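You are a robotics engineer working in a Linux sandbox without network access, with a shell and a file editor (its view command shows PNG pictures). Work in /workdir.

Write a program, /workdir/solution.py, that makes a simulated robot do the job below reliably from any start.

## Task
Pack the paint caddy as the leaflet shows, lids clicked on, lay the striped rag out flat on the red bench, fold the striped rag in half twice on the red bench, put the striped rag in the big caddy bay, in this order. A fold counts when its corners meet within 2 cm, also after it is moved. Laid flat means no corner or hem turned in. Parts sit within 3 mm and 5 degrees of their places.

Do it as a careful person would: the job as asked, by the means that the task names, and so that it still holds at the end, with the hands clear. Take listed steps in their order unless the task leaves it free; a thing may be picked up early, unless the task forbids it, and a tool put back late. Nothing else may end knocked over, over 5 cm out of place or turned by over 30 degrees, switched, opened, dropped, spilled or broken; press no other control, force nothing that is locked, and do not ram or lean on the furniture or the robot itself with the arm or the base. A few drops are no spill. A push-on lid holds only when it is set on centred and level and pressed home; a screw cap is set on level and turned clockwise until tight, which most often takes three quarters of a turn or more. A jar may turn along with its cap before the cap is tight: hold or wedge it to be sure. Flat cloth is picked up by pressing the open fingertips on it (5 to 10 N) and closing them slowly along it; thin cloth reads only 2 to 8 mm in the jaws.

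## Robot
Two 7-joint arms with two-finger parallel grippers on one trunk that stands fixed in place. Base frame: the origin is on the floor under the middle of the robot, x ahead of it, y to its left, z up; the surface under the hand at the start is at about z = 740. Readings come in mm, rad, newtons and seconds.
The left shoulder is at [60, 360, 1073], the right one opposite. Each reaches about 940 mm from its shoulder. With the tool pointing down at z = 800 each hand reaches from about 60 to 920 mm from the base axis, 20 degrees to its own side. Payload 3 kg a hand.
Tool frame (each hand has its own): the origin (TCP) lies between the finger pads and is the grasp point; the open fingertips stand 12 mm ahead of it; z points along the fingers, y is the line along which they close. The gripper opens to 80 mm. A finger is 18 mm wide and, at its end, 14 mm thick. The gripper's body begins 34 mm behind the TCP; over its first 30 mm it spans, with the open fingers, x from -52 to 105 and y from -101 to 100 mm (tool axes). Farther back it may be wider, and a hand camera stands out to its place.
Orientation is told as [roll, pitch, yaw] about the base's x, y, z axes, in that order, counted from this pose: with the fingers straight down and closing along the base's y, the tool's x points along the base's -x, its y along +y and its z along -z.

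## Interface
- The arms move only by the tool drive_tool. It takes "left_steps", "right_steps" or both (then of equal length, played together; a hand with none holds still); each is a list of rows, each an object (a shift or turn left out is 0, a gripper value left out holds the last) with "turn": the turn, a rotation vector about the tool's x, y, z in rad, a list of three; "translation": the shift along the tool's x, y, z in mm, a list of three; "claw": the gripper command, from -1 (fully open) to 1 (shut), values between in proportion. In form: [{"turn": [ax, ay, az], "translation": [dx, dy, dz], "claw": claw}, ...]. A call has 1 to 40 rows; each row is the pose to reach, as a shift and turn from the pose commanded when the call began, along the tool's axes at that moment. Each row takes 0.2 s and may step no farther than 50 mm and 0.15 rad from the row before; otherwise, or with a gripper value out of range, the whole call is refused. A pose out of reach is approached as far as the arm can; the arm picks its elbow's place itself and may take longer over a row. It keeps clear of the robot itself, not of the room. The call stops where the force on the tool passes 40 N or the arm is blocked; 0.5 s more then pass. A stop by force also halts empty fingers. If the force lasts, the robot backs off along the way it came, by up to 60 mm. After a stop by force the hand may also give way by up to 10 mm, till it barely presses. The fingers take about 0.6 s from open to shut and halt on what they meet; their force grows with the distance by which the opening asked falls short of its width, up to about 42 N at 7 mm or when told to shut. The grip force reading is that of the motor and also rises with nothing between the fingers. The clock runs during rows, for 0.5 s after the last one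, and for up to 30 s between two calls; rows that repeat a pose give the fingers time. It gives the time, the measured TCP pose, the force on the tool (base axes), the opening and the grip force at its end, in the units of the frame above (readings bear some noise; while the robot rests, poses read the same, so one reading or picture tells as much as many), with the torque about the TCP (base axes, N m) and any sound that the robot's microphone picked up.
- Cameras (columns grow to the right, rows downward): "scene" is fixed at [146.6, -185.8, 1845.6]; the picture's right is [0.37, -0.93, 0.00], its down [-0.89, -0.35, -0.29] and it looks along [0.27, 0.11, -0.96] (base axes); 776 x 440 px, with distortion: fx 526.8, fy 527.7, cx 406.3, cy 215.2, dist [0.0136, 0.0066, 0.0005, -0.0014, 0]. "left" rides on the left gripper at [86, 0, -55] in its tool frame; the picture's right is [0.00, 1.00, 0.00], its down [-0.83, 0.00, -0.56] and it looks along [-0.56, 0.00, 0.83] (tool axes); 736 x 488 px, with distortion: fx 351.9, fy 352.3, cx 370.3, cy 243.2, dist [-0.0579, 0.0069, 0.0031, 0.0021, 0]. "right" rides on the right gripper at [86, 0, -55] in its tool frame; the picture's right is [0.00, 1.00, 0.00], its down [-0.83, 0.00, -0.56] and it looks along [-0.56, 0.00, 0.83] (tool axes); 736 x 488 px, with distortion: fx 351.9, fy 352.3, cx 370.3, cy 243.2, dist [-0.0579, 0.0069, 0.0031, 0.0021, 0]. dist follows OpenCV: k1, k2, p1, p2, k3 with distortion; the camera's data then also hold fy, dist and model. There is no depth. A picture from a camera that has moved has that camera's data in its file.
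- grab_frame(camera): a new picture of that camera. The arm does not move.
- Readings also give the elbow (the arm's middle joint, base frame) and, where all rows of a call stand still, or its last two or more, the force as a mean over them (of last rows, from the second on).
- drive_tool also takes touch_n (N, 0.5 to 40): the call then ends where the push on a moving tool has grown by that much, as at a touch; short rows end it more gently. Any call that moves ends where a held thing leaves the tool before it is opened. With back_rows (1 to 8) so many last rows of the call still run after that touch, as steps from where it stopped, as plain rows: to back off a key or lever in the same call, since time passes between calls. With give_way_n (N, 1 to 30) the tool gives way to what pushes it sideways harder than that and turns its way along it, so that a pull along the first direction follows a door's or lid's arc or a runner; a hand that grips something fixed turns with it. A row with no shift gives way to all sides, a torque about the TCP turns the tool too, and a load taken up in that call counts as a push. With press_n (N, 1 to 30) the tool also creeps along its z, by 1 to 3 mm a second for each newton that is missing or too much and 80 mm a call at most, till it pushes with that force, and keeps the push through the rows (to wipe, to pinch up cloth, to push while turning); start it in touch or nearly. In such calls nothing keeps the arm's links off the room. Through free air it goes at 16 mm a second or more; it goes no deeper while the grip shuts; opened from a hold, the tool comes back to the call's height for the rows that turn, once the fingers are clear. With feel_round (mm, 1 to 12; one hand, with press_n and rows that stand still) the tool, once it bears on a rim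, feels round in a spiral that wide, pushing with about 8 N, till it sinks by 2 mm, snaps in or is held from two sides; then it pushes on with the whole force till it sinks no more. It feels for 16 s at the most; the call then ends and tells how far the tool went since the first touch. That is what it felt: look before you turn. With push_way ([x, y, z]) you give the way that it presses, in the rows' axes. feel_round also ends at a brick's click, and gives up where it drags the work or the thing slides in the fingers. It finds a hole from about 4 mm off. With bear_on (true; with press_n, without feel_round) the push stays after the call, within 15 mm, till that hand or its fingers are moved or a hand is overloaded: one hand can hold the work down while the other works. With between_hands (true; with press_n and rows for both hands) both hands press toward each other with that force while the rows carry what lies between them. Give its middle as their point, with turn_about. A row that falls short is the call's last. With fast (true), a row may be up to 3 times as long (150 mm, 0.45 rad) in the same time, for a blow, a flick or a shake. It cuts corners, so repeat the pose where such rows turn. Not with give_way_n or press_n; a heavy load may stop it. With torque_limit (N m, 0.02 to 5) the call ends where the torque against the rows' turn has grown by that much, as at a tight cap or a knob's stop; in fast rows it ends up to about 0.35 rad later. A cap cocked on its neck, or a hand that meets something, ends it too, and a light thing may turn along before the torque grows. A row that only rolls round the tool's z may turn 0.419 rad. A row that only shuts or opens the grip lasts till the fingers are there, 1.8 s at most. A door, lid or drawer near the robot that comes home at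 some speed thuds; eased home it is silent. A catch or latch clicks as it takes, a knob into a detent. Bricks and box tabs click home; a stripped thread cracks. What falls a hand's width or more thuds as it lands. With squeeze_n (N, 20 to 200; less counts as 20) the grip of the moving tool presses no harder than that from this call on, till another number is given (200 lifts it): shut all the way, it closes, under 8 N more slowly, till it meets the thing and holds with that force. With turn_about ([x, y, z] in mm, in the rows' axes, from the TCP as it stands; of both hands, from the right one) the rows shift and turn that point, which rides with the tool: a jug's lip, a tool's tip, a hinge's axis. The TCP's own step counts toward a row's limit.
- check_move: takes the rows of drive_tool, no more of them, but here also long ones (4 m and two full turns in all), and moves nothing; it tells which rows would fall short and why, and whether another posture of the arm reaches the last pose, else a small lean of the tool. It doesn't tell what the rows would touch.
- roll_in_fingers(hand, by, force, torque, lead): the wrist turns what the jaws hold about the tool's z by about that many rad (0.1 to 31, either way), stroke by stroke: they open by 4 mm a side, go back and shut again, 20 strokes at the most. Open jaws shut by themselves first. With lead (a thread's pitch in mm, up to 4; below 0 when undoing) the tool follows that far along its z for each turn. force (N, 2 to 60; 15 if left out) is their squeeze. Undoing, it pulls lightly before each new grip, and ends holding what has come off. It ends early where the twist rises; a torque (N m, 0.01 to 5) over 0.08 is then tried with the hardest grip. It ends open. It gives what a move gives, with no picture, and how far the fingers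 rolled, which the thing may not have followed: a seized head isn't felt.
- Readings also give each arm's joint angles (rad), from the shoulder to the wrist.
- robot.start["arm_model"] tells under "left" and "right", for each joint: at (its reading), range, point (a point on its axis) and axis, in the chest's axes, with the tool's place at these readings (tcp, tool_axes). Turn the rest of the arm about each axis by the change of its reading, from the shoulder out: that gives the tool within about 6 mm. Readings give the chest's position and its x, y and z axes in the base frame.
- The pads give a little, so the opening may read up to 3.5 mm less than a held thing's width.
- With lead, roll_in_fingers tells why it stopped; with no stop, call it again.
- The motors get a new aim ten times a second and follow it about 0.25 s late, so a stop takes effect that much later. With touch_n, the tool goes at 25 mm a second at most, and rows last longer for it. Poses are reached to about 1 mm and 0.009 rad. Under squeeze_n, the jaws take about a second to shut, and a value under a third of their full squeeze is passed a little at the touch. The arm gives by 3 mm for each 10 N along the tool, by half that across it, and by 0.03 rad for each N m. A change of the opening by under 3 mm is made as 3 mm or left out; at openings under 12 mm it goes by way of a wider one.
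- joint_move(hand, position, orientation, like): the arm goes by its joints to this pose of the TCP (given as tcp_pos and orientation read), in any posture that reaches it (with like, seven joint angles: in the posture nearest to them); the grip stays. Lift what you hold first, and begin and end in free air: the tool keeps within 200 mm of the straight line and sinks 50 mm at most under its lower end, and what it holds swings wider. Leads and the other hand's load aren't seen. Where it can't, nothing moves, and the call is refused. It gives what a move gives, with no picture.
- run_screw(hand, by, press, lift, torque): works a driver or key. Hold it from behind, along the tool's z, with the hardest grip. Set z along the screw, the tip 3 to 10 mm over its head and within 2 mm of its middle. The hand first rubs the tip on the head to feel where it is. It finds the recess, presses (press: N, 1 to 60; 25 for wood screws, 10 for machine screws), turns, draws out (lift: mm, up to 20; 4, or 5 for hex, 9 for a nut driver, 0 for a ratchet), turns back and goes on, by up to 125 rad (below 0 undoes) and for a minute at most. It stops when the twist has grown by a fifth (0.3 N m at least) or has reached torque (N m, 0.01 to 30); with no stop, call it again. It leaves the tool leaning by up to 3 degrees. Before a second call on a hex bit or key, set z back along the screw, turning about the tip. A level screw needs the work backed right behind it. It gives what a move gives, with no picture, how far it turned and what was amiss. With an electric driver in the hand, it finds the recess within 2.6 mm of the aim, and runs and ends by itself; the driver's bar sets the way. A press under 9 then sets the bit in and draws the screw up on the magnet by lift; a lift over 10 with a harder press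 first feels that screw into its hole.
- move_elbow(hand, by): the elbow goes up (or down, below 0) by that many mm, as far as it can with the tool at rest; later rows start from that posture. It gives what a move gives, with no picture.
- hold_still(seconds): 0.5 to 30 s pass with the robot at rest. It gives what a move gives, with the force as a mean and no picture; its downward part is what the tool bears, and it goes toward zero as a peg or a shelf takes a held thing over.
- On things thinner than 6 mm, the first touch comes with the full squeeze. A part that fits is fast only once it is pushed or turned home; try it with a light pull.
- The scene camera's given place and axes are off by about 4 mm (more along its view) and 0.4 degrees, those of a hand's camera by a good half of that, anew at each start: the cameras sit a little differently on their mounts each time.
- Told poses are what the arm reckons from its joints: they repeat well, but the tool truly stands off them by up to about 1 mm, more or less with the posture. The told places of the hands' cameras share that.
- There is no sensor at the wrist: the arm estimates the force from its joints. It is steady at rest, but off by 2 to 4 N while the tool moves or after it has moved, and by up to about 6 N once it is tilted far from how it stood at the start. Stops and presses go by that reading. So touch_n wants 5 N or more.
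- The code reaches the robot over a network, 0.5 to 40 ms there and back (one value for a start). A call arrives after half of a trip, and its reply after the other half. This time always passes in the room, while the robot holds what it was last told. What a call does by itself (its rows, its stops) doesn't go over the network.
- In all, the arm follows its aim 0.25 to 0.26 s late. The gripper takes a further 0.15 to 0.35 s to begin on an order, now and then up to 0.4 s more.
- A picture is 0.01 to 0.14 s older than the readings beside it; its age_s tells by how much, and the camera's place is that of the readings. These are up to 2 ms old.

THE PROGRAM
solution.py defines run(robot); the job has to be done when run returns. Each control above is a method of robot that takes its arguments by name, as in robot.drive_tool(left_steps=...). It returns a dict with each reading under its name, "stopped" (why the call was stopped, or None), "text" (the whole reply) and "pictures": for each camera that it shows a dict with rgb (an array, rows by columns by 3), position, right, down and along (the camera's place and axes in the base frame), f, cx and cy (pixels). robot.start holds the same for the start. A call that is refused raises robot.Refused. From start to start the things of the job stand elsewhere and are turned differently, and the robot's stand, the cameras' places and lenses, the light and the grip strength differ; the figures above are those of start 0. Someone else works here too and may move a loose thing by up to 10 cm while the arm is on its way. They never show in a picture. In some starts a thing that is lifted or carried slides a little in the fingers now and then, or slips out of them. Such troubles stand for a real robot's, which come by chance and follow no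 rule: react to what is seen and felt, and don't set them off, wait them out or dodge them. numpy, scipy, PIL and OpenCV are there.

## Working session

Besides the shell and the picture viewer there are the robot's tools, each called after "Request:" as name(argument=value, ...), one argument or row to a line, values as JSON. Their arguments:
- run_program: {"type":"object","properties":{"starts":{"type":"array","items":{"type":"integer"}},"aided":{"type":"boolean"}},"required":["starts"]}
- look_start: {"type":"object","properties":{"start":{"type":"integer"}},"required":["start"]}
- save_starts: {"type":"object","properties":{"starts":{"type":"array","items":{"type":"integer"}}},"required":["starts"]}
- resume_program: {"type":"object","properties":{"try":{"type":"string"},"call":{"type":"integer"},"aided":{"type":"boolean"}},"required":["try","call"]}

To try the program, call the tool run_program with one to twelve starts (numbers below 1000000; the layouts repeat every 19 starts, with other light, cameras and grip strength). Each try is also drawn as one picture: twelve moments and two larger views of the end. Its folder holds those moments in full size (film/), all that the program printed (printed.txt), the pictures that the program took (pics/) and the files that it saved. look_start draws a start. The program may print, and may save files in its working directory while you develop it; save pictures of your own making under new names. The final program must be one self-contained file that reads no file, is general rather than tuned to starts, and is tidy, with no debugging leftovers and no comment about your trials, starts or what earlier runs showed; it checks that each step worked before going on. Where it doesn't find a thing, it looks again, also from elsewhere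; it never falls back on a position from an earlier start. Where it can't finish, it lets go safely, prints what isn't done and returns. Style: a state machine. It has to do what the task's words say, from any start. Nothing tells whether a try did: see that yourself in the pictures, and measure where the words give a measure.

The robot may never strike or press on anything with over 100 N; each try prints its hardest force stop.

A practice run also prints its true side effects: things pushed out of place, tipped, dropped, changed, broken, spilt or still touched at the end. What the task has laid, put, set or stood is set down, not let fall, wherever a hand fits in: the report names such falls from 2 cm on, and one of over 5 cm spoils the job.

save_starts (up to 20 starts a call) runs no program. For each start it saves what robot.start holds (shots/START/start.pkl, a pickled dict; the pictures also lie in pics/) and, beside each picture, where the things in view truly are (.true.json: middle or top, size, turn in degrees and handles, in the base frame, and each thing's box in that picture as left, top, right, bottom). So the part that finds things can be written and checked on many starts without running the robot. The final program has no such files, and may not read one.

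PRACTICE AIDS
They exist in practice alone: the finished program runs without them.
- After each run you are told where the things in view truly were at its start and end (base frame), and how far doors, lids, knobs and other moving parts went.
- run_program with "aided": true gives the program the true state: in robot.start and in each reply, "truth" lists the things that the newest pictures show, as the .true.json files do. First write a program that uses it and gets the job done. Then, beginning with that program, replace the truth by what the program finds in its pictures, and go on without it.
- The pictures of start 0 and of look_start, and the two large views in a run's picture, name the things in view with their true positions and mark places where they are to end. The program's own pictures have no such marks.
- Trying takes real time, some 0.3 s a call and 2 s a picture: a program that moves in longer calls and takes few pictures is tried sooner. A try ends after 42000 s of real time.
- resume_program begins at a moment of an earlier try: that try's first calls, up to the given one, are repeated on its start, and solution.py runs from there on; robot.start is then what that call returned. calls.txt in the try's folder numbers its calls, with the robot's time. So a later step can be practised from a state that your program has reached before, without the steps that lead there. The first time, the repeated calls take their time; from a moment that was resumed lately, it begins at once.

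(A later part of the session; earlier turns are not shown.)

```bash
cd /workdir; cat parts/50_rag.py
```

```text
# ---------------------------------------------------------------- handling the rag
# Work with both hands is planned in a frame that has the left hand on its +y side. A lane is such a frame on
# free bench; a path lists (distance still to go along its x, height of the hands, roll of the hands).

PINCH_Z, CLEAR_Z = BENCH_Z + 19, BENCH_Z + 290
PINCH_FORCE, HEM_OPENING = 8.0, 40.0
TRAIL_PATH = [(550, 1255, 0), (490, 1230, 0), (90, 830, 0), (0, 800, 0)]
SPAN_PATH = [(300, 1020, 0), (280, 990, 0), (80, 800, 0), (0, 765, 0)]
# The cloth keeps a sharp bend, so the hands let a hem go while they still hold it up, rolled in line with it.
HEM_Z, HEM_ROLL = BENCH_Z + 56, 0.6
HEM_EXIT = (-20, HEM_Z + 8, HEM_ROLL)
# Into the bay: (y of the crease in the caddy's frame, height, roll of the hand).
STOW_PATH = [(280, 762, 0.0), (230, 790, -0.25), (175, 815, -0.45), (105, 815, -0.45), (47, 790, -0.25), (-1, 774, -0.3)]
SPREAD_PATH = [(330, BENCH_Z + 305, 0), (285, BENCH_Z + 275, 0), (90, HEM_Z + 20, 0.3), (10, HEM_Z, HEM_ROLL)]
# By the number of folds made: the least and the most that the outline's sides may measure along x and y,
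# and how far it may stay from the corners of its straightened sides.
NEAT_SIZES = np.array([[(420, 283), (446, 306)], [(288, 210), (306, 221.5)], [(138, 205), (166, 232)]])
NEAT_GAPS = (11.0, 9.0, 17.0)
# For either fold: the fingers' distance from the sides, the hands' tilts to try, the aim's offset,
# and by how much the crease is lifted on the way, which leaves it round.
FOLD_INSETS, FOLD_TILTS = (32.0, 25.0), ((0.02, 0.04), (0.045, 0.06, 0.08))
FOLD_OFFSETS, FOLD_LIFTS = ((6.0, -5.0), (5.0, -2.0)), ((5.0, 5.0), (20.0, 0.0))
FOLD_OPENING, FOLD_HOLD = 46.0, 36.0
# Grips to try on the last crease: the inner finger's distance from it, the opening, the tilt, the least width held.
CREASE_GRIPS = ((18.0, 32.0, 0.11, 3.0), (40.0, 50.0, 0.06, 0.7), (50.0, 60.0, 0.06, 0.7))


def first_of(choices):
    return next(filter(None, choices), {})


def pair(gap, lean=0.0):
    """Both hands back to back on a frame's y axis, closing along its x."""
    return {hand: (np.array([0, SIDE[hand] * gap / 2, 0]), attitude(-SIDE[hand] * math.pi / 2, -lean)) for hand in HANDS}


def alone(hand, roll=0.0):
    """One hand at a frame's origin, closing along its y."""
    return {hand: (np.zeros(3), attitude(0.0, 0.0, roll))}


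def shifted(poses, frame, shift):
    """Poses of hands, given in a frame and shifted in it, in the base frame."""
    return {hand: (placed(frame, place + shift), turned(UP * frame[2]) @ axes) for hand, (place, axes) in poses.items()}


def leeway(place):
    """How far a hand may lean to gain reach; the higher it is, the farther."""
    return np.interp(place[2] - BENCH_Z, (28, 38, 55, 190, 310, 400), (0.0, 0.2, 0.3, 0.45, 0.55, 0.95))


def eased(hand, place, axes):
    """Above the bench, a hand leans away from its shoulder, or toward it, if it needs to for its reach."""
    hinge = unit(np.cross(place - SHOULDER[hand], UP))
    for _ in range(round(leeway(place) / 0.025)):
        span = stretch(hand, place, axes)
        axes = turned(0.025 * np.sign(span - np.clip(span, WRIST_NEAR + 10, WRIST_FAR - 10)) * hinge) @ axes
    return place, axes


def tilted(poses, inward, angle):
    """Poses at an edge of the cloth, rolled so that the outer finger, which has none under it, nears the bench."""
    return {hand: (place, turned(angle * np.cross(at(inward, 0), UP)) @ axes) for hand, (place, axes) in poses.items()}


def widened(grips, gain):
    return {hand: (place + (0, SIDE[hand] * gain / 2, 0), axes) for hand, (place, axes) in grips.items()}


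def along(grips, lane, way, path):
    """The stations of hands that follow a path on a lane, this way along its x."""
    return [shifted({hand: (place, turned([0, way * roll, 0]) @ axes) for hand, (place, axes) in grips.items()},
                    lane, (-way * togo, 0, z)) for togo, z, roll in path]


def fold_path(half, lifts, roll=0.0):
    """Over a crease and down at a slant, so that the flap hangs straight; only the last bit draws it taut."""
    slant = [(togo, BENCH_Z + togo - 10 + lift, share * roll)
             for togo, lift, share in zip((half, 0.62 * half, 56), (*lifts, 0), (0, 0, 0.6))]
    return [(1.5 * half, BENCH_Z + 0.8 * half, 0), *slant, (21, BENCH_Z + 38, roll)]


def last_roll(grips, lane):
    """How far the wrists can roll as the hands end a fold on this lane."""
    for roll in (0.5, 0.4, 0.3, 0.2):
        poses = along(grips, lane, -1, [(-9, BENCH_Z + 46, roll)])[0]
        if all(wrist_bend(hand, *pose) > LEAST_BEND for hand, pose in poses.items()):
            break
    return roll


class Folder:
    """The states that lay the rag out flat, fold it twice and put it in the big bay."""

    def __init__(self, site):
        self.site, self.arms = site, site.arms
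        self.spot = self.outline = self.corners = self.yaw = None
        self.tips, self.strokes = [], []
        self.held_at, self.smoothed, self.facing = np.zeros(2), 0, -1
        self.hangs = self.short_hangs = self.misses = self.spreads = self.slides = self.folds = self.done = 0

    # -- looking

    def blanked(self, hand, view):
        """A hand's picture without the caddy, the leaflet and the other arm."""
        self.site.hide_caddy(view)
        self.site.hide_leaflet(view)
        place, axes = self.arms.pose(OTHER[hand])
        hull = place + HAND_HULL @ axes.T
        view.hide(hull)
        view.hide(np.vstack([hull[-4:], hull[-4:] - hull[-4:].mean(axis=0) + self.arms.reading[OTHER[hand] + "_elbow"]]))
        return view

    def see(self, hand, spot, distance):
        """The rag's outline near a spot; where part of it is out of sight, the hand looks again from elsewhere."""
        views = []
        for yaw in (0.0, 0.6, -0.6):
            target = at(spot + 0.2 * distance * heading(yaw), BENCH_Z)
            views.append(self.blanked(hand, self.site.look_at(hand, target, distance, attitude(yaw, 0.5))))
            self.outline = rag_on_bench(self.site, views)
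            spot = self.spot = self.outline.middle
            if self.site.busy or not self.outline.cut.any():
                break
        return self.outline

    # -- planning and moving

    def can_pinch(self, poses):
        points = self.site.obstacles()
        return all(in_reach(hand, place, axes, 4) and clearance(place, axes, 46, points) > 2
                   for hand, (place, axes) in poses.items())

    def pinch_pose(self, hand, spot, yaw, leans=(0.0, 0.15, -0.15, 0.3, -0.3, -0.45)):
        """A hand and its pose for a pinch at a spot, with the first of these leans that will do; else nothing."""
        choices = ({hand: (at(spot, PINCH_Z), attitude(yaw, -lean))} for lean in leans)
        return first_of(filter(self.can_pinch, choices))

    def fold_poses(self, frame, length):
        """Poses for both hands near the ends of an edge that lies on a frame's y axis and faces its x, or None."""
        poses = {}
        for hand in HANDS:
            spot = placed(frame, (FOLD_OPENING / 2 - FOLD_HOLD, SIDE[hand] * (length / 2 - FOLD_INSETS[self.folds])))
            leans = (0.27, 0.35, 0.15, 0.05) if hand == "right" else (0.2, 0.3) if self.folds else (0.2, 0.1, 0.0)
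            poses.update(self.pinch_pose(hand, spot, frame[2] - SIDE[hand] * math.pi / 2, leans))
        return poses if len(poses) == 2 else None

    def lane(self, footprint, stations, later, yaws, spots=None):
        """The cost of the best frame, if any, where a footprint lies free and the hands reach; and that frame.

        Room for the stations of later work, the first of the yaws and a place in line with the bay are preferred.
        """
        site = self.site
        spots = Grid(site.bench, 640, 10.0).xy.reshape(-1, 2) if spots is None else spots
        spots = np.pad(spots[site.room(spots) > 0], ((0, 0), (0, 1)))
        best, least = None, np.inf
        for yaw in yaws:
            turn = np.array([0, 0, yaw])
            covered = spots[:, None, :2] + placed(turn, footprint)
            margins = [site.room(covered).min(axis=1) - 2]
            musts = margins[:]
            for hand, (place, axes) in [pose for poses in stations + later for pose in shifted(poses, turn, 0).items()]:
                span = stretch(hand, spots + place, axes)
                room = site.above_furniture(spots[:, None] + place + HAND_HULL @ axes.T).min(axis=1)
                reach = np.minimum(WRIST_FAR - 4 - span, span - WRIST_NEAR - 15) + 145 * leeway(place)
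                bend = 30 + 150 * (wrist_bend(hand, spots + place, axes) - LEAST_BEND)
                musts.append(np.minimum(reach, room - 2))
                margins.append(np.minimum(musts[-1], bend))
            cost = np.exp(-np.maximum(margins + 2 * margins[:1], -200) / 20).sum(axis=0) + 0.6 * abs(yaw - yaws[0])
            cost += abs(within(site.caddy, covered.mean(axis=1))[:, 0]) / 500 + 3 * np.less(margins, 0).sum(axis=0)
            cost[np.min(musts[:1 + sum(map(len, stations))], axis=0) < 0] = np.inf
            if cost.min(initial=np.inf) < least:
                best, least = np.array([*spots[cost.argmin(), :2], yaw]), cost.min()
        return least, best

    def follow(self, stations, **options):
        return self.arms.travel({hand: [eased(hand, *poses[hand]) for poses in stations]
                                 for hand in stations[0]}, **options)

    def closing_in(self, frame, gap, lean):
        """Stations high over a frame that take the hands from side by side to close together on its y axis."""
        return [shifted(pair(gap + share * (320 - gap), lean), subframe(frame, 0, 0, -share * frame[2]), (0, 0, CLEAR_Z))
                for share in (1.0, 0.75, 0.5, 0.25, 0.0)]

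    def approach(self, poses, opening):
        routes = {hand: self.site.way(hand, place + 90 * UP, axes) for hand, (place, axes) in poses.items()}
        self.arms.travel(routes, opening=opening)

    def close_in(self, frame, gap, lean, opening):
        stations = self.closing_in(frame, gap, lean)
        self.arms.travel({hand: self.site.way(hand, *pose) for hand, pose in stations[0].items()}, opening=opening)
        self.follow(stations[1:])

    def press_on(self, poses, opening, force):
        self.follow([shifted(poses, np.zeros(3), 22 * UP)], opening=opening)
        self.follow([poses], touch_n=10)
        self.arms.jaws(list(poses), [opening] * 3, press_n=force)

    def pinch(self, poses, opening, anchor=(0, 0), check=True):
        """Press the open fingertips on the cloth and close them; a finger on the anchor's side stays where it is."""
        arms = self.arms
        self.press_on(poses, opening, PINCH_FORCE)
        gaps = [opening] * 3 + [*np.linspace(opening, 13, int(opening / 6)), 0, 0, 0, 0]
        lagging = [opening, *gaps[:-4], 6, 6, 6]
        self.site.busy += list(poses)
        arms.play({hand: [(arms.aim[hand][0] + at(anchor, 0) * (opening - lag) / 2, axes, gap)
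                          for gap, lag in zip(gaps if any(anchor) else gaps[:-2], lagging)]
                   for hand, (_, axes) in poses.items()}, press_n=PINCH_FORCE)
        if check:
            self.check_hold()

    def holds(self, hand):
        return 0.7 < self.arms.width(hand) < 25

    def check_hold(self):
        for hand in self.site.busy:
            if not self.holds(hand):
                raise Setback(f"the rag is not in the {hand} hand")

    def grips(self, frame):
        """The poses of the hands that hold the rag, in a frame and without their height."""
        return {hand: (at(within(frame, place), 0), turned(-UP * frame[2]) @ axes)
                for hand, (place, axes) in self.arms.aim.items() if hand in self.site.busy}

    def drape(self, frame, ways, path, size, yaws, rise, later=lambda way: [], span=None):
        """Lift the rag off a frame, turn with it to a free lane, and lay it down along that; gives the lane.

        The lane also suits the stations of later work. With a span, the hands draw the held edge taut first.
        """
        arms, hands = self.arms, self.site.busy
        grips = self.grips(frame)
        slack = span - norm(grips["left"][0] - grips["right"][0]) if span else 0.0
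        plans = []
        for rank, way in enumerate(ways):
            footprint = border(size[0] / 2, size[1] / 2, 9) + (way * (20 - size[0] / 2), 0)
            stations = along(widened(grips, slack), np.zeros(3), way, path + ([HEM_EXIT] if span else []))
            cost, lane = self.lane(footprint, stations, later(way), yaws)
            plans.append((cost + 12 * rank, way, lane, footprint))
        _, way, lane, footprint = min(plans, key=lambda plan: plan[0])
        if lane is None:
            raise Setback("there is no room for the rag on the bench")
        self.spot, self.held_at = placed(lane, footprint.mean(axis=0)), lane[:2]
        start = along(grips, lane, way, path)[0]
        before, after = (angles(hands[0], *poses[hands[0]])[0][0] for poses in (arms.aim, start))
        change = subframe(lane, -way * path[0][0], 0) - frame
        change[2] = after - before + wrap(change[2] - after + before)
        self.follow([shifted(grips, frame + share * change, (0, 0, rise + share * (path[0][1] - rise)))
                     for share in np.arange(6) / 6] + [start], speed=180)
        self.check_hold()
        if span:
            grips = widened(grips, self.pull_taut(slack))
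        self.follow(along(grips, lane, way, path[1:]), speed=140)
        self.check_hold()
        return lane

    def pull_taut(self, slack):
        """Draw the hands apart till the edge between them is straight; tells by how much."""
        arms = self.arms
        before = arms.aim["left"][0] - arms.aim["right"][0]

        def spread(by, **options):
            return self.follow([{hand: (place + SIDE[hand] * unit(before) * by / 2, axes)
                                 for hand, (place, axes) in arms.aim.items()}], **options)

        spread(-8)
        if not spread(max(slack, 0) + 42, speed=10, touch_n=5):
            raise Setback("the rag's edge does not come taut")
        spread(-6)
        return max(norm(arms.aim["left"][0] - arms.aim["right"][0]) - norm(before), 0.0)

    def let_go(self, opening=40, exits=((0, 0, 90),), keep=()):
        arms, hands = self.arms, [hand for hand in self.site.busy if hand not in keep]
        self.site.busy = list(keep)
        arms.jaws(hands, [opening])
        self.follow([{hand: (arms.aim[hand][0] + step, arms.aim[hand][1]) for hand in hands} for step in exits], speed=90)

    def set_aside(self):
        """Put the rag down on free bench from the one hand that holds it."""
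        place = self.arms.aim[self.site.busy[0]][0]
        height = max(place[2], BENCH_Z + 240)
        path = [(60, height, 0), (0, BENCH_Z + 45, 0)]
        self.drape(at(place, 0), [-1], path, (260, 400), (0.0, -0.5, 0.5), height)
        self.let_go(JAW)

    # -- seeing how far the work has come

    def read_rag(self):
        """See how the rag lies, and go on from there."""
< truncated lines 290-405 >
...s, 70)
        way = math.copysign(1, wrap(bearing(stripes) - bearing(axis), math.pi))
        inward = outline.inward(tip)
        poses = self.pinch_pose("right", tip + 20 * inward, bearing(inward) + way * 0.7)
        if not poses:
            arms.move("left", at(arms.aim["left"][0], BENCH_Z + 40))
            self.let_go(JAW)
            return State.HANG_RAG
        self.approach(poses, 40)
        self.pinch(poses, 40)
        frame = between(arms.aim["right"][0], arms.aim["left"][0])
        ends = [shifted(pair(410), np.array([-way * 110, -side * 75, side * way * 0.58]), UP * PINCH_Z) for side in (1, -1)]
        self.drape(frame, [way], SPAN_PATH, (250, 540), np.radians([0, 12, -12, 24, -24, -36]), BENCH_Z + 200,
                   lambda _: ends)
        self.let_go(60)
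        return State.READ_RAG

    def spread_rag(self):
        """Held by the two corners of a long edge, the rag hangs open and can be laid out.

        Laid out anew, it is turned over, so that a corner that has curled under comes to lie on top.
        """
        def folding(way):
            middle = np.array([way * (20 - RAG_SHORT / 2), 0, 0])
            return (along(pair(240, 0.1), middle - UP * math.pi / 2, -1, [(200, PINCH_Z, 0)])
                    + along(pair(175, 0.27), middle, -1, [(-155, HEM_Z, 0.4)]))

        frame = between(self.arms.aim["right"][0], self.arms.aim["left"][0])
        way = -self.facing if self.spreads > 1 else 1
        lane = self.drape(frame, [way, -way], SPREAD_PATH, (RAG_SHORT + 10, RAG_LONG + 90),
                          np.radians([0, 6, -6, 14, 22, 30]), BENCH_Z + 220, folding, RAG_LONG - 34)
        self.smoothed = 0
        self.let_hem_go(unit(lane[:2] - self.spot))
        self.site.retreat()
        return State.READ_RAG

    def let_hem_go(self, way):
        """Open the fingers and draw them from under the hem in this direction, so that it sinks."""
        poses = {hand: self.arms.aim[hand] for hand in self.site.busy}
        self.site.busy = []
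        self.arms.jaws(list(poses), [HEM_OPENING])
        self.follow([shifted(tilted(poses, -way, roll), np.zeros(3), at(onward * way, rise))
                     for onward, rise, roll in ((30, 8, 0.0), (36, 60, -0.3))], speed=70)

    def smooth_rag(self):
        """Stroke outward over each corner or hem that stands up or is turned over, and press it down."""
        arms, self.smoothed = self.arms, self.smoothed + 1
        for spot, outward in self.strokes:
            choices = (self.pinch_pose(hand, spot - 10 * outward, yaw) for hand in HANDS for yaw in (0.0, -0.8, 0.8))
            for hand, (place, axes) in first_of(choices).items():
                place = place + UP * (BENCH_Z + 7.5 - lowest_of_hand(place, axes, 0))
                start = place - at(75 * outward, 0)
                self.site.go(hand, start + 45 * UP, axes, opening=0)
                arms.travel({hand: [(start, axes), (place, axes)]}, speed=90)
                arms.move(hand, place - 7 * UP, touch_n=6)
                arms.move(hand, place + 45 * UP)
        return State.READ_RAG

    # -- folding it and putting it away

    def find_again(self, frame, guess, reach):
        """Where the hands' cameras now show the end of the rag that lay on a frame's y axis."""
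        views, pattern = [self.site.look(hand) for hand in HANDS], self.outline.pattern(frame, 60)
        for reach, step, cell in ((reach, 2.0, 3.0), (5, 0.4, 1.0)):
            guess, score = match_pattern(views, pattern, BENCH_Z + 3, guess, reach,
                                         guess[2] + np.radians(step * np.arange(-4, 5)), cell)
        if score < 0.35:
            raise Setback("the rag is not where it had been seen")
        return guess

    def halving_lane(self, target, grips):
        """How far the rag is best drawn along in the first fold, for the sake of both folds; gives its trailing end."""
        middle = np.array([RAG_LONG / 4, 0, math.pi / 2])
        stations = (along(grips, np.zeros(3), -1, [(5, BENCH_Z + 40, 0.5)])
                    + along(pair(165, 0.27), middle, -1, [(130, PINCH_Z, 0), (-150, HEM_Z, 0.4)]))
        _, lane = self.lane(placed(middle, border(RAG_SHORT / 2, RAG_LONG / 4, 9)), [], stations, target[2:],
                            placed(target, patch(0, 380, 0, 0, 39, 1)))
        return target if lane is None else lane

    def left_behind(self, source):
        """Whether a layer still lies where the loose corners of the lifted edge were."""
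        spots = placed(at(self.corners[2], source[2]), [[at(xy, BENCH_Z + 2) for xy in patch(-18, -8, -70, -15, 4, 10)]])
        return (tint(self.site.look("left").colours_at(spots), 1) < 0.55 * tint(BENCH_COLOUR, 1)).mean() > 0.3

    def take_layers(self, poses, source):
        """Pinch an edge and raise it a little; where a layer slips under the fingers, try again with more tilt."""
        inward = -heading(source[2])
        for tilt in FOLD_TILTS[self.folds]:
            self.pinch(tilted(poses, inward, tilt), FOLD_OPENING, inward, check=False)
            grips, low = self.grips(subframe(source, 3 - FOLD_HOLD, 0)), dict(self.arms.aim)
            self.follow([shifted(low, np.zeros(3), at(20 * inward, 40))], speed=90)
            if all(map(self.holds, HANDS)) and not (self.folds and self.left_behind(source)):
                return grips
            self.follow([shifted(low, np.zeros(3), 5 * UP)], speed=90)
            self.site.busy = []
        raise Setback("the rag's edge is not in both hands")

    def fold_over(self):
        """Take an end of the rag by its corners and lay it on the opposite end."""
        corners, folds = self.corners, self.folds
        source, target = between(corners[1], corners[2]), between(corners[0], corners[3])
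        poses = self.fold_poses(source, norm(corners[2] - corners[1]))
        if poses is None:
            return self.begin_anew(self.outline.hems(self.held_at))
        gap, half = norm(poses["left"][0] - poses["right"][0]), norm((source - target)[:2]) / 2
        self.close_in(source, gap, 0.25, FOLD_OPENING)
        grips, path = self.take_layers(poses, source), fold_path(half, FOLD_LIFTS[folds])
        lane = target if folds else self.halving_lane(target, grips)
        self.follow(along(grips, target, -1, path[:1]) + along(grips, lane, -1, path[:3]), speed=120)
        self.check_hold()
        lane = self.find_again(target, lane, 45)
        aside = folds * (norm(corners[3] - corners[0]) - norm(corners[2] - corners[1])) / 2
        goal = subframe(lane, FOLD_OFFSETS[folds][0], FOLD_OFFSETS[folds][1] + aside)
        self.follow(along(grips, goal, -1, fold_path(half, FOLD_LIFTS[folds], last_roll(grips, goal))[3:]), speed=90)
        self.check_hold()
        self.let_hem_go(-heading(lane[2]))
        self.folds, self.yaw = folds + 1, lane[2] if folds else handy(lane[2] + math.pi / 2)
        room = self.site.beside_caddy(placed(lane, patch(half, half, -RAG_SHORT / 2, RAG_SHORT / 2, 1, 5))).min()
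        onward = 0.0 if folds else max(102 - room, 0.0)
        self.stroke_hem(lane, grips, FOLD_INSETS[folds], onward)
        self.spot, self.smoothed = placed(lane, (half / 2 - onward, 0)), 0
        self.follow(self.closing_in(subframe(lane, 130, 0), gap, 0.25)[::-1])
        self.site.retreat()
        return State.READ_RAG

    def stroke_hem(self, lane, grips, inset, onward):
        """Stroke twice outward over both corners of a hem that has just been laid down, press them, and draw them on."""
        arms, height, outer = self.arms, PINCH_Z + 4.5 * self.folds, widened(grips, 2 * (inset - 16))
        first = [(70, height + 55, 0), (70, height, 0), (4, height, 0), (4, height + 35, 0)]
        self.follow(along(widened(outer, (-60, -40)[self.folds - 1]), lane, -1, first)
                    + along(widened(outer, -30), lane, -1, [(70, height + 40, 0), (70, height, 0)])
                    + along(outer, lane, -1, [(12, height, 0), (12, height - 3 * self.folds, 0)]), speed=80, opening=0)
        arms.jaws(HANDS, [0] * 3, press_n=5)
        if onward:
            self.follow([shifted(arms.aim, np.zeros(3), at(-onward * heading(lane[2]), 0))], speed=60, press_n=5)
        self.follow([shifted(arms.aim, np.zeros(3), 75 * UP)], speed=120)

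    def dab(self, hand, place):
        """Press the shut fingertips on the cloth below a place, and rise again."""
        arms = self.arms
        arms.move(hand, place + 45 * UP, opening=0)
        arms.move(hand, place, speed=60)
        arms.jaws([hand], [0] * 3, press_n=5)
        arms.move(hand, place + 60 * UP, speed=90)

    def uncurl_rag(self):
        """The top corner stays curled from the fold; a slight ridge, raised beside it and pressed flat, turns it down."""
        arms, self.smoothed = self.arms, 1
        hem = between(self.corners[0], self.corners[3])
        corner, inward = subframe(at(self.corners[3], hem[2]), 0, -16), at(heading(hem[2]), 0)
        poses = self.pinch_pose("left", placed(corner, (34, 0)), hem[2] - math.pi / 2, (0.1, 0.0, 0.2, -0.1, 0.3))
        if poses:
            self.approach(poses, 36)
            self.press_on(shifted(poses, np.zeros(3), 3 * UP), 36, 6)
            place, axes = arms.aim["left"]
            gaps = [36] * 3 + [*np.linspace(36, 22, 4), 22, 22, 22]
            arms.play({"left": [(place + inward * (36 - lag) / 2, poses["left"][1], gap)
                                for gap, lag in zip(gaps, [36, *gaps])]}, press_n=6)
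            arms.move("left", arms.aim["left"][0] + 50 * UP, speed=60)
            self.dab("left", poses["left"][0] + 2 * UP)
        return State.READ_RAG

    def slide(self, hand, ground, start, goal):
        """Press the spread fingertips on the folded rag and slide it from one frame to another."""
        arms = self.arms
        place, axes = shifted(alone(hand), start, UP * (ground + 23))[hand]
        self.site.go(hand, place + 40 * UP, axes, opening=JAW)
        arms.move(hand, place, touch_n=10)
        arms.jaws([hand], [JAW] * 3, press_n=6)
        low = arms.aim[hand][0][2]
        self.follow([shifted(alone(hand), start + share * (goal - start), UP * low) for share in (0.5, 1.0)],
                    speed=60, spin=0.5, press_n=6)
        arms.move(hand, arms.aim[hand][0] + 70 * UP, speed=90)

    def turn_rag(self):
        """Slide the folded rag round till its crease faces the big bay."""
        goal = subframe(self.site.caddy, 0, STOW_PATH[0][0] + 99, -math.pi / 2)
        self.slide("left", BENCH_Z, subframe(between(*self.corners[1:3]), -RAG_SHORT / 4 - 3, 0), goal)
        self.spot, self.yaw = goal[:2], goal[2]
        return State.READ_RAG

    def take_crease(self, frame):
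        """Pinch the crease on a frame's x axis and raise it; tells how far it reaches beyond the fingers.

        A crease that lies flat slips under the outer finger, wholly or in part; it is then taken farther in.
        """
        arms, inward = self.arms, heading(frame[2] + math.pi / 2)
        for hold, opening, tilt, least in CREASE_GRIPS:
            poses = shifted(alone("right"), frame, (0, hold - opening / 2, PINCH_Z + 3))
            self.approach(poses, opening)
            self.pinch(tilted(poses, inward, tilt), opening, inward, check=False)
            low = arms.aim["right"][0]
            arms.move("right", at(low, STOW_PATH[0][1] + 4), speed=60)
            if arms.width("right") > least:
                return hold / 2
            arms.move("right", low + 3 * UP, speed=60)
            self.let_go(20, [30 * UP])
        raise Setback("the rag's crease is not in the hand")

    def stow_rag(self):
        """Draw the folded rag by its crease over the caddy's side, so that its layers never hang free."""
        site, arms = self.site, self.arms
        frame = subframe(between(self.corners[1], self.corners[2]), 0, 0, math.pi / 2)
        if abs(wrap(frame[2] - site.caddy[2])) > 0.15 or abs(within(site.caddy, frame[:2])[0]) > 25:
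            return State.TURN_RAG
        site.find_caddy_from_above()
        beyond = self.take_crease(frame)
        start = within(site.caddy, arms.aim["right"][0])[1] - beyond
        self.follow([shifted(alone("right", roll), site.caddy, (0, y + beyond, z))
                     for y, z, roll in STOW_PATH if y < start - 20], speed=70)
        self.check_hold()
        onward = at(heading(site.caddy[2] - math.pi / 2), 0)
        arms.move("right", arms.aim["right"][0] + 4 * onward - 9 * UP, touch_n=8)
        self.slides = 0
        self.let_go(20, [3 * onward + 15 * UP, 10 * onward + 50 * UP])
        self.dab("right", at(placed(site.caddy, (0, STOW_PATH[-1][0] + 2 * beyond)), CADDY_FLOOR + 21))
        return State.CHECK_BAY

    def centre_rag(self):
        """Slide the folded rag off the bay's walls."""
        caddy, corners = self.site.caddy, self.corners
        start = between(corners[1:3].mean(axis=0), corners[[0, 3]].mean(axis=0))
        self.slides += 1
        self.slide("right", CADDY_FLOOR, subframe(start, 0, 8), subframe(caddy, BAY_MIDDLE[0], BAY_MIDDLE[1] + 8))
        return State.CHECK_BAY

    def check_bay(self):
        """The rag has to lie within the bay, folded as it was; else it is taken out to be done again."""
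        site = self.site
        middle, self.yaw = self.part_in_bay(), site.caddy[2] - math.pi / 2
        if middle is None:
            raise Setback("the rag is not in the big bay")
        if self.folds == 2:
            neat = self.is_neat()
            room = (BAY_HALF - abs(within(site.caddy, self.outline.points) - BAY_MIDDLE)).min()
            if -30 < room < 4 and self.slides < 2:
                return State.CENTRE_RAG
            if neat and room > -6:
                self.done = 4
                return State.DONE
        self.done = self.folds = 0
        spot = BAY_MIDDLE + np.clip(within(site.caddy, middle) - BAY_MIDDLE, (-90, 0), (90, 40))
        poses = shifted(alone("right"), site.caddy, at(spot, CADDY_FLOOR + 22))
        self.approach(poses, 60)
        self.pinch(poses, 60)
        self.arms.move("right", self.arms.aim["right"][0] + 300 * UP, speed=120)
        self.set_aside()
        return State.READ_RAG

    def recover(self):
        """After a setback: put the rag down if it is still held, rise clear and look for it anew."""
        site, arms = self.site, self.arms
        keep = [hand for hand in site.busy if self.holds(hand) and arms.place(hand)[2] > BENCH_Z + 70][:1]
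        free, site.busy = [hand for hand in site.busy if hand not in keep], keep
        if free:
            arms.jaws(free, [HEM_OPENING])
        site.retreat()
        for hand in keep:
            try:
                site.go(OTHER[hand], *PARKING[OTHER[hand]])
                self.set_aside()
            except Setback:
                arms.move(hand, at(arms.aim[hand][0], BENCH_Z + 45), touch_n=6)
                self.let_go()
            site.retreat()
        self.spot = None
        return State.READ_RAG
```

```bash
cd /workdir; sed -n 286,408p parts/50_rag.py; cat parts/90_main.py
```

```text
    # -- seeing how far the work has come

    def read_rag(self):
        """See how the rag lies, and go on from there."""
        site = self.site
        site.clutter, self.arms.tolerance = np.zeros((0, 3)), 15.0
        if self.spot is None:
            if self.hangs and self.part_in_bay() is not None:
                return State.CHECK_BAY
            views = [self.blanked(hand, view) for hand, view in zip(HANDS, site.overview(self.hangs + 1))]
            self.spot = rag_on_bench(site, views).middle
        self.see("left", self.spot, (470, 340, 290)[self.folds])
        site.retreat()
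        neat, hems = self.is_neat(), self.outline.hems(self.held_at)
        share = self.outline.area / (RAG_LONG * RAG_SHORT)
        if hems and share > 0.85 and self.smoothed < (1 if neat else 2):
            self.strokes = self.outline.wanting(*hems[0], corners=not self.smoothed)
            return State.SMOOTH_RAG
        if self.folds == 2 and share < 0.35 and not self.smoothed:
            return State.UNCURL_RAG
        if neat:
            self.done = self.folds + 1
            return (State.FOLD_ONCE, State.FOLD_TWICE, State.STOW_RAG)[self.folds]
        return self.begin_anew(hems)

    def begin_anew(self, hems):
        """Spread the rag by a long edge if one lies open; else hang it, if it is folded near a loose corner."""
        self.tips = sorted(self.outline.tips(), key=lambda tip: norm(tip - self.corners[3]))[:1] if self.folds else []
        self.short_hangs, self.done, self.folds = 2 * (self.folds == 2), 0, 0
        return State.SPREAD_RAG if self.spreads < 4 and self.take_edge(hems) else State.HANG_RAG

    def is_neat(self):
        """Whether the outline is the oblong that the folds made so far should give."""
        self.corners = self.outline.corners(self.yaw if self.folds else None)
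        sides, (least, most) = side_lengths(self.corners), NEAT_SIZES[self.folds]
        return ((least < sides.min(axis=1)).all() and (sides.max(axis=1) < most).all()
                and self.outline.gaps(self.corners).max() < NEAT_GAPS[self.folds]
                and (self.folds or self.outline.bluntness(self.corners).max() < 24)
                and self.outline.area > 0.97 * sides.mean(axis=1).prod())

    def part_in_bay(self):
        """Look into the big bay; gives the middle of what lies in it of the rag, if anything does."""
        site = self.site
        view = site.find_caddy_from_above()
        try:
            self.outline = rag_in_bay(site, view)
        except Setback:
            return None
        cells = self.outline.grid.xy
        inside = self.outline.mask & (abs(within(site.caddy, cells) - BAY_MIDDLE) < BAY_HALF).all(axis=-1)
        depth = ndimage.distance_transform_edt(inside) * self.outline.grid.cell
        return cells[depth > 0.9 * depth.max()].mean(axis=0) if depth.max() > 20 else None

    # -- laying it flat

    def take_edge(self, hems):
        """Pinch both ends of the first of these long edges that is in reach; false if none is."""
        for right, left, way in hems[:2]:
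            yaw, poses = between(right, left)[2], {}
            for hand, tip in (("left", left), ("right", right)):
                spot, square = tip + 20 * self.outline.inward(tip), yaw - SIDE[hand] * math.pi / 2
                poses.update(first_of(self.pinch_pose(hand, spot, square + spin) for spin in (0.0, -0.3, 0.3, -0.6)))
            if len(poses) == 2:
                self.spreads, self.facing, inward = self.spreads + 1, way, -way * heading(yaw)
                self.approach(poses, 44)
                self.pinch(tilted(poses, inward, 0.02), 44, 0.4 * inward)
                return True
        return False

    def tip_grip(self, tips, depth):
        """A hand and its pose for pinching the rag this far from one of its tips, and the way that tip points."""
        for hand in HANDS:
            for tip in tips:
                outward = bearing(-self.outline.inward(tip))
                place = at(tip - depth * heading(outward), PINCH_Z)
                choices = itertools.product((0.2, LEAST_BEND), (0.0, -0.15, 0.15, -0.3, 0.3), (-1, -3, 1, 3, -2, 2))
                for bend, lean, spin in choices:
                    poses = {hand: (place, attitude(outward + spin * math.pi / 4, lean))}
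                    if wrist_bend(hand, *poses[hand]) > bend and self.can_pinch(poses):
                        return hand, poses, outward
        raise Setback("the rag is out of reach")

    def hang_rag(self):
        """Lift the rag and trail it onto the bench: what hangs lowest, and lies last, is a corner.

        A tip is taken with a narrow pinch, and with a wide one after a miss. Where layers cling together,
        so that the rag hangs short, a narrow pinch well inside takes the top one alone.
        """
        site, arms = self.site, self.arms
        self.hangs, self.spreads = self.hangs + 1, 0
        depth, opening = (85, 40) if self.short_hangs % 3 == 2 else (55, 60) if self.misses % 2 else (19, 40)
        hand, poses, outward = self.tip_grip([*self.tips, *np.roll(self.outline.tips(), -(self.hangs // 3), axis=0)], depth)
        place, axes = poses[hand]
        site.go(hand, place + 100 * UP, axes, opening=opening)
        self.misses += 1
        self.pinch(poses, opening)
        self.misses = 0
        if hand == "right":
            self.set_aside()
            return State.READ_RAG
        facing = np.clip(wrap(bearing(axes[:, 1]) - outward + 0.8) - 0.8, -2.6, 0.9)
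        frame = at(place, bearing(axes[:, 1]) - facing)
        tail = {h: (np.array([-450, 0, PINCH_Z]), attitude(-math.pi / 2 * (h == "left"))) for h in HANDS}
        lane = self.drape(frame, [1], TRAIL_PATH, (500, 200), np.radians([90, 75, 105, 60, 120]), BENCH_Z + 170,
                          lambda way: [tail])
        outline = self.see("right", placed(lane, (-370, 0)), 380)
        self.tips = outline.points[[within(lane, outline.points)[:, 0].argmin()]]
        if norm(self.tips[0] - lane[:2]) > 375:
            self.short_hangs = 0
            return State.SPAN_RAG
        self.short_hangs += 1
        arms.move(hand, at(arms.aim[hand][0], BENCH_Z + 40))
        self.let_go(JAW)
        return State.HANG_RAG

    def span_rag(self):
        """Hold the rag by two opposite corners and lay it down: the other two then point away from the hands."""
        arms, outline, tip = self.arms, self.outline, self.tips[0]
        axis = unit(arms.aim["left"][0][:2] - tip)
        stripes = outline.stripes(tip + 50 * axis, 70)
        way = math.copysign(1, wrap(bearing(stripes) - bearing(axis), math.pi))
        inward = outline.inward(tip)
        poses = self.pinch_pose("right", tip + 20 * inward, bearing(inward) + way * 0.7)


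# ---------------------------------------------------------------- the job

RAG_STEPS = ("laid out flat", "folded once", "folded twice", "in the big bay")
MOST_SETBACKS, MOST_STEPS = 40, 400


def run_states(robot, steps, state):
    """Go from state to state till one is reached that is not among these steps."""
    setbacks = 0
    for _ in range(MOST_STEPS):
        if state not in steps:
            return state
        try:
            state = steps[state]()
        except (Setback, robot.Refused) as trouble:
            print(f"Setback in {state.name}: {trouble}")
            setbacks += 1
            state = State.RECOVER if setbacks < MOST_SETBACKS else State.GIVE_UP
    return State.GIVE_UP


def give_up(robot, packer, folder):
    """Put down what is held, take the hands away and tell what is left undone."""
    for step in (packer.let_go, folder.recover):
        try:
            step()
        except (Setback, robot.Refused) as trouble:
            print(f"Setback while letting go: {trouble}")
    undone = [f"the {title(name)} is not in its place" for name in PARTS if name not in packer.site.packed]
    undone += [f"the rag is not {step}" for step in RAG_STEPS[folder.done:]]
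    print("Not done: " + "; ".join(undone) + ".")


def run(robot):
    site = Workplace(robot)
    packer, folder = Packer(site), Folder(site)
    packing = {State.SURVEY: packer.survey, State.CHOOSE: packer.choose, State.SEARCH: packer.search,
               State.NUDGE: packer.nudge, State.PICK: packer.pick, State.SET_DOWN: packer.set_down,
               State.SEAT_POT: packer.seat_pot, State.FIT_LID: packer.fit_lid, State.LAY_BRUSH: packer.lay_brush,
               State.TRIM_BRUSH: packer.trim_brush, State.CHECK_CADDY: packer.check_caddy,
               State.RECOVER: packer.recover}
    folding = {State.READ_RAG: folder.read_rag, State.HANG_RAG: folder.hang_rag, State.SPAN_RAG: folder.span_rag,
               State.SPREAD_RAG: folder.spread_rag, State.SMOOTH_RAG: folder.smooth_rag,
               State.FOLD_ONCE: folder.fold_over, State.FOLD_TWICE: folder.fold_over,
               State.UNCURL_RAG: folder.uncurl_rag, State.TURN_RAG: folder.turn_rag, State.STOW_RAG: folder.stow_rag,
               State.CENTRE_RAG: folder.centre_rag, State.CHECK_BAY: folder.check_bay, State.RECOVER: folder.recover}
    state = run_states(robot, packing, State.SURVEY)
    state = run_states(robot, folding, state)
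    if state is State.DONE:
        print("Done: the caddy is packed, and the rag lies folded in its big bay.")
    else:
        give_up(robot, packer, folder)
```

```bash
cd /workdir; cat parts/45_cloth.py; cat dev/v042.py; cat dev/e6.py dev/x7.py
```

```text
# ---------------------------------------------------------------- seeing the rag

RAG_LONG, RAG_SHORT, STRIPE_PITCH = 429.0, 292.0, 47.2
QUADRANTS = np.array([(-1, -1), (1, -1), (1, 1), (-1, 1)])


def tint(colours, channel):
    """How far red outweighs another channel."""
    return (colours[..., 0] - colours[..., channel]) / (colours[..., 0] + colours[..., channel] + 1e-3)


def handy(yaw):
    """Of a frame's yaw and its opposite, the one at which the hands can work on its y axis without crossing."""
    return wrap(yaw + math.pi / 4, math.pi) - math.pi / 4


class Outline:
    """The rag's shape from above: of the cells that look like cloth, the patch with the most stripes."""

    def __init__(self, grid, cloth, blue, shown):
        blobs, count = ndimage.label(ndimage.binary_opening(cloth & shown, np.ones((2, 2))))
        striped = ndimage.sum_labels(blue & (blobs > 0), blobs, np.arange(count + 1)) * grid.cell ** 2
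        if striped.max() < 150:
            raise Setback("the rag is not to be seen")
        self.grid = grid
        self.mask = ndimage.binary_fill_holes(blobs == striped.argmax())
        self.blue = blue & self.mask
        contours = cv2.findContours(self.mask.astype(np.uint8), cv2.RETR_EXTERNAL, cv2.CHAIN_APPROX_NONE)[0]
        cells = tuple(max(contours, key=len)[:, 0, ::-1].T)
        self.points = grid.xy[cells]
        self.cut = ndimage.binary_dilation(~shown, iterations=3)[cells]
        self.middle = grid.xy[self.mask].mean(axis=0)
        self.area = self.mask.sum() * grid.cell ** 2
        slope_x, slope_y = np.gradient(cv2.GaussianBlur(self.blue.astype(np.float32), (0, 0), 1.5))
        self.grain = (slope_x + 1j * slope_y) ** 2

    def corners(self, yaw=None):
        """Where its four straightened sides meet, in the order of QUADRANTS for a frame at about this yaw.

        Without a yaw, the frame's x runs along the longer sides.
        """
        middle, size, degrees = cv2.minAreaRect(self.points.astype(np.float32))
        turn = math.radians(degrees) + (math.pi / 2 if size[0] < size[1] else 0.0)
        turn = handy(turn) if yaw is None else yaw + wrap(turn - yaw, math.pi / 2)
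        lines = []
        for angle in turn + np.arange(-2, 2) * math.pi / 2:
            out, along = within(np.array([*middle, angle]), self.points).T
            side = (out > out.max() - 30) & (abs(along) < 0.85 * along.max())
            slope, offset = least_squares(lambda line: line[0] * along[side] + line[1] - out[side] if side.any() else 0,
                                          (0.0, out.max() - 3), loss="soft_l1").x
            normal = heading(angle) - np.clip(slope, -0.3, 0.3) * heading(angle + math.pi / 2)
            lines.append([*normal, normal @ middle + offset + self.grid.cell / 2])
        meeting = np.stack([lines, np.roll(lines, -1, axis=0)], axis=1)
        return np.linalg.solve(meeting[..., :2], meeting[..., 2:])[..., 0]

    def gaps(self, spots):
        """How far the outline stays from each of these spots."""
        return np.linalg.norm(self.points - spots[:, None], axis=2).min(axis=1)

    def bluntness(self, corners):
        """How wide the outline is just behind the tip of each corner; one that is turned in leaves it wide."""
        widths = []
        for before, corner, after in zip(np.roll(corners, 1, axis=0), corners, np.roll(corners, -1, axis=0)):
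            depth, across = within(at(corner, bearing(unit(before - corner) + unit(after - corner))), self.points).T
            widths.append(np.ptp(across[depth < depth.min() + 7]))
        return np.array(widths)

    def near(self, spot, reach):
        return np.linalg.norm(self.grid.xy - spot, axis=2) < reach

    def inward(self, tip):
        return unit(self.grid.xy[self.mask & self.near(tip, 45)].mean(axis=0) - tip)

    def tips(self):
        """Where the outline comes to a point, those most like a corner first."""
        disc = cv2.getStructuringElement(cv2.MORPH_ELLIPSE, (int(22 / self.grid.cell) * 2 + 1,) * 2).astype(np.float32)
        filled = self.grid.read(cv2.filter2D(self.mask.astype(np.float32), -1, disc / disc.sum()), self.points)
        pointed = (filled == ndimage.minimum_filter1d(filled, 31, mode="wrap")) & (filled < 0.47)
        pointed &= ~ndimage.maximum_filter1d(self.cut, 9, mode="wrap")
        merit = np.linalg.norm(self.points - self.middle, axis=1) / 1500 - filled
        return self.points[pointed][np.argsort(-merit[pointed])]

    def stripes(self, spot, reach):
        """The direction of the stripes near a spot; they run along the rag's long sides."""
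        return heading(np.angle(self.grain[self.near(spot, reach)].sum()) / 2 + math.pi / 2)

    def hems(self, suspect):
        """The long edges that lie open from tip to tip, the cleanest first, but one at a suspect place last.

        Each is given as its right tip, its left tip, and the way it faces along the x of the frame between them.
        A long edge runs with the stripes beside it; with no hem turned in, it also keeps their spacing.
        """
        found, slopes = [], np.arange(-0.2, 0.201, 0.005)
        cells, grain, blue = self.grid.xy[self.mask], self.grain[self.mask], self.blue[self.mask]
        for right, left in itertools.combinations(sorted(self.tips(), key=lambda tip: tip @ (0.35, 1)), 2):
            frame, length = between(right, left), norm(left - right)
            way = -math.copysign(1, within(frame, self.middle)[0])
            out, along = (within(frame, cells) * (way, 1)).T
            close, beside = (-65 < out) & (out < 0), blue & (-105 < out) & (out < -12)
            if not -95 < length - RAG_LONG < 25 or (close & blue).sum() * self.grid.cell ** 2 < 500 or not beside.any():
                continue
            parallel = (grain[close].sum() * np.exp(-2j * frame[2])).real / abs(grain[close]).sum()
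            waves = np.exp(2j * math.pi * (out[beside] + 3 - slopes[:, None] * along[beside]) / STRIPE_PITCH).mean(axis=1)
            best = abs(waves).argmax()
            astray = max(abs(np.angle(waves[best])) * STRIPE_PITCH / math.pi, abs(slopes[best]) * length)
            cost = astray + abs(length - RAG_LONG) / 4 + 60 * (norm(frame[:2] - suspect) < 80)
            if parallel > 0.75:
                found.append((cost - 40 * abs(waves[best]) - 200 * parallel, right, left, way))
        return [hem[1:] for hem in sorted(found, key=lambda hem: hem[0])]

    def wanting(self, right, left, way, corners):
        """Bare spots, or corners, that a flat rag with this long edge would reach, each with its outward way."""
        frame = between(right, left)
        along = within(frame, self.points)[:, 1]
        frame = subframe(frame, -way * (RAG_SHORT / 2 - 2), (along.max() + along.min()) / 2)
        rim = np.array([spot for spot in patch(-1, 1, -1, 1, 4, 6) if abs(spot).max() == 1])
        spots = placed(frame, rim * (RAG_SHORT / 2 - 3, RAG_LONG - np.ptp(along) / 2))
        bare = (self.gaps(spots) > 9) & ~self.grid.read(self.mask, spots) | corners & (abs(rim).min(axis=1) == 1)
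        return [(spot, heading(frame[2] + bearing(np.trunc(side)))) for spot, side in zip(spots[bare], rim[bare])]

    def pattern(self, frame, reach):
        """A pattern, in this frame, by which to find again the part of the outline near the frame's y axis."""
        local = within(frame, self.grid.xy)
        depth = ndimage.distance_transform_edt(self.mask) + ndimage.distance_transform_edt(~self.mask)
        band = (depth * self.grid.cell < 9) & (abs(local[..., 0]) < reach)
        return [(local[band & self.mask][::7], NOT_BARE, 1.0), (local[band & ~self.mask][::7], votes(BARE), 1.0)]


def side_lengths(corners):
    """Lengths of the two sides along x, and of the two along y."""
    return np.linalg.norm(np.roll(corners, -1, axis=0) - corners, axis=1).reshape(2, 2).T


def between(right, left):
    """The frame midway between two spots whose y axis runs from the first to the second."""
    return np.array([*(right + left)[:2] / 2, wrap(bearing(left - right) - math.pi / 2)])


def subframe(frame, x, y, yaw=0.0):
    return np.array([*placed(frame, (x, y)), frame[2] + yaw])


def rag_on_bench(site, views):
    grid = Grid(site.bench, 640, 2.0)
    cells = grid.level(BENCH_Z + 3)
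    seen = np.array([view.classes_at(cells) for view in views])
    redness = np.array([tint(view.colours_at(cells), 1) for view in views])
    shown = (seen != HIDDEN) & site.on_bench(cells, 8)
    if not np.isin(seen[shown], BARE).any():
        raise Setback("the bench is not to be seen")
    bare = shown & (redness > 0.58 * np.median(redness[shown & np.isin(seen, BARE)]))
    return Outline(grid, ~bare.any(axis=0), (seen == BLUE).any(axis=0), shown.any(axis=0))


def rag_in_bay(site, view):
    grid = Grid(placed(site.caddy, BAY_MIDDLE), 260, 1.5)
    cells = grid.level(CADDY_FLOOR + 5)
    seen, warmth = view.classes_at(cells), tint(view.colours_at(cells), 2)
    rim = placed(site.caddy, [[at(BAY_MIDDLE + xy, CADDY_TOP) for xy in border(*(BAY_HALF + 3), 20)]])
    shown = (seen != HIDDEN) & (within(site.caddy, grid.xy)[..., 1] > BAY_MIDDLE[1] - BAY_HALF[1] - 10)
    return Outline(grid, warmth < 0.72 * np.median(tint(view.colours_at(rim), 2)), seen == BLUE, shown)

CAP = 5400
_ne3 = Folder.is_neat
def closeups(f, tag, hand, c, z, stands):
    for yaw, pitch, roll, d in stands:
        axes = attitude(yaw, pitch, roll)
        f.site.look_at(hand, at(c, z), d, axes)
        print('CLOSE', tag, f.site.robot.n)
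def _neat3(self):
    r = _ne3(self); t = self.site.robot.truth['striped rag']
    c = np.array(t['own_corners'], float); tag = getattr(self, 'tag', None); self.tag = None
    if self.folds == 2:
        r = np.ptp(c, axis=0).max() < 45
        if tag == 'u' and r:
            closeups(self, 'f2', 'left', c[:, :2].mean(axis=0), 745, [(0.0, 0.6, 0, 190)])
            self.site.retreat()
    return r
Folder.is_neat = _neat3
_fo = Folder.fold_over
def _fold(self):
    global FOLD_LIFTS
    if self.folds:
        self.cycle = getattr(self, 'cycle', self.site.robot.layout) + 1
        FOLD_LIFTS = (FOLD_LIFTS[0], (20 + 12 * (self.cycle % 2), 0)); print('RAG variant high', FOLD_LIFTS[1][0])
    return _fo(self)
Folder.fold_over = _fold
_un = Folder.uncurl_rag
def _uncurl(self):
    fr = between(self.corners[0], self.corners[3])
    T(self.site, 'curled', fr, None); r = _un(self); T(self.site, 'uncurled', fr, 'left'); self.tag = 'u'
    return r
Folder.uncurl_rag = _uncurl
def bayframe(site): return subframe(site.caddy, 0, 0, -math.pi / 2)
_dab = Folder.dab
def _dab2(self, hand, place):
    if hand == 'right': T(self.site, 'laid', bayframe(self.site), 'right')
    _dab(self, hand, place)
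Folder.dab = _dab2
_tc = Folder.take_crease
def _take(self, frame):
    r = _tc(self, frame); T(self.site, f'taken {r}', bayframe(self.site), 'right')
    return r
Folder.take_crease = _take
_st = Folder.stow_rag
def _stow(self):
    site = self.site
    T(site, 'staged', bayframe(site), None)
    r = _st(self)
    if r is State.CHECK_BAY: T(site, 'bay', bayframe(site), 'right')
    return r
Folder.stow_rag = _stow
_cb = Folder.check_bay
def _bay(self):
    r = _cb(self)
    if r is State.DONE:
        site = self.site
        T(site, 'final', bayframe(site), None)
        c = np.array(site.robot.truth['striped rag']['own_corners'], float)[:, :2].mean(axis=0)
        closeups(self, 'bay', 'right', c, 750, [(0.0, 0.6, 0, 200), (0.8, -0.1, 0, 200)])
        if _tm.time() - site.robot.t0 < CAP - 1100:
            print('RAG again'); self.folds = 0
            return _cb(self)
    return r
Folder.check_bay = _bay

# ---- dev hooks
_TAB = np.array([[531.0, 46.0], [640.0, 79.0], [627.0, 158.0], [654.0, 35.0], [681.0, 46.0], [681.0, 96.0], [631.0, 196.0], [688.0, 162.0], [731.0, 196.0], [631.0, 46.0], [581.0, 96.0], [581.0, 46.0], [616.0, -42.0], [669.0, 177.0], [631.0, 46.0], [731.0, 196.0], [699.0, 20.0], [679.0, 84.0], [632.0, 85.0]])
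_ch = Folder.check_hold
def _check_hold(self):
    for h in self.site.busy: self.site.robot.grab_frame(camera=h)
    _ch(self)
Folder.check_hold = _check_hold
def _true(f, tag, frame=None):
    t = f.site.robot.truth.get('striped rag')
    if t:
        c = np.array(t['own_corners'], float)
        if frame is not None: c = within(frame, c)
        d = c[:, None] - c
        print('TRUE', tag, c.round().astype(int).tolist(), 'xy', round(np.linalg.norm(d[..., :2], axis=2).max()), '3d', round(np.linalg.norm(d, axis=2).max()), t['lies_open'], t['top_z'])
_ne = Folder.is_neat
def _is_neat(self):
    r = _ne(self); o = self.outline
    print('QUAD', self.folds, r, side_lengths(self.corners).round().tolist(), o.gaps(self.corners).round().tolist(), round(o.area / side_lengths(self.corners).mean(axis=1).prod(), 3), o.bluntness(self.corners).round().tolist())
    if r or self.folds: _true(self, self.folds)
    return r
Folder.is_neat = _is_neat
_rs = run_states
CAP = 5200
def run_states(robot, steps, state):
    def wrap_(k, f):
        def g():
            print('==', k.name, getattr(f.__self__, 'name', ''), round(_tm.time() - robot.t0))
            if _tm.time() - robot.t0 > CAP and k.name not in ('READ_RAG', 'CHECK_BAY', 'STOW_RAG', 'UNCURL_RAG', 'TURN_RAG', 'FOLD_TWICE', 'CENTRE_RAG'): raise RuntimeError('cap')
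            return f()
        return g
    if State.READ_RAG in steps: variant(robot)
    else: robot.layout = int(np.linalg.norm(_TAB - robot.truth['striped rag']['centre'][:2], axis=1).argmin()) if 'striped rag' in robot.truth else 0
    return _rs(robot, {k: wrap_(k, f) for k, f in steps.items()}, state)
def variant(robot): pass

def T(site, tag, frame=None, cam='scene'):
    if cam: site.robot.grab_frame(camera=cam)
    t = site.robot.truth['striped rag']; c = np.array(t['own_corners'], float)
    if frame is not None: c = within(frame, c)
    print('RAG', tag, (c - (0, 0, 740)).round().astype(int).tolist(), t['lies_open'], t['top_z'] - 740, 'w', [site.arms.width(h) for h in HANDS], '#', site.robot.n)
    return c
_fa = Folder.find_again
def _find_again(self, frame, guess, reach):
    l = _fa(self, frame, guess, reach); self.last = l
    print('RAG refound', ((l - guess) * (1, 1, 57.3)).round(1).tolist()); T(self.site, 'mid', l, None)
    return l
Folder.find_again = _find_again
_lh = Folder.let_hem_go
def _lgo(self, way):
    fr = getattr(self, 'last', None)
    T(self.site, 'over', fr, None)
    if fr is not None: print('RAG hands', [(within(fr, self.arms.place(h)) - (0, 0, 740)).round().tolist() for h in HANDS])
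    _lh(self, way)
    T(self.site, 'gone', fr, 'left'); self.site.robot.grab_frame(camera='right')
Folder.let_hem_go = _lgo
_sh = Folder.stroke_hem
def _stroke(self, *a):
    _sh(self, *a); T(self.site, 'stroked', subframe(self.last, -a[-1], 0), 'left'); self.site.robot.grab_frame(camera='right'); self.last = None
Folder.stroke_hem = _stroke
_pt = Folder.pull_taut
def _pull(self, slack):
    fr = between(self.arms.aim['right'][0], self.arms.aim['left'][0]); T(self.site, f"lifted {norm(self.arms.aim['right'][0] - self.arms.aim['left'][0]) / 2:.0f}", fr, 'left')
    r = _pt(self, slack); T(self.site, f'taut {r:.0f}', fr, 'left'); self.site.robot.grab_frame(camera='right')
    return r
Folder.pull_taut = _pull
def go_on(f, state, n):
    steps = dict(FOLD_ONCE=f.fold_over, FOLD_TWICE=f.fold_over)
    for _ in range(n):
        print('==', state.name, round(_tm.time() - f.site.robot.t0), '#', f.site.robot.n)
        if state in (State.DONE, State.HANG_RAG): break
        state = (steps.get(state.name) or getattr(f, state.name.lower()))()
_lb = Folder.left_behind
def _left(self, source):
    r = _lb(self, source); T(self.site, f'behind {r}', source, 'right')
    return r
Folder.left_behind = _left
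_pi = Folder.pinch
def _pinch(self, poses, opening, anchor=(0, 0), check=True):
    _pi(self, poses, opening, anchor, check)
    if not check:
        for h in HANDS: self.site.robot.grab_frame(camera=h)
Folder.pinch = _pinch
```

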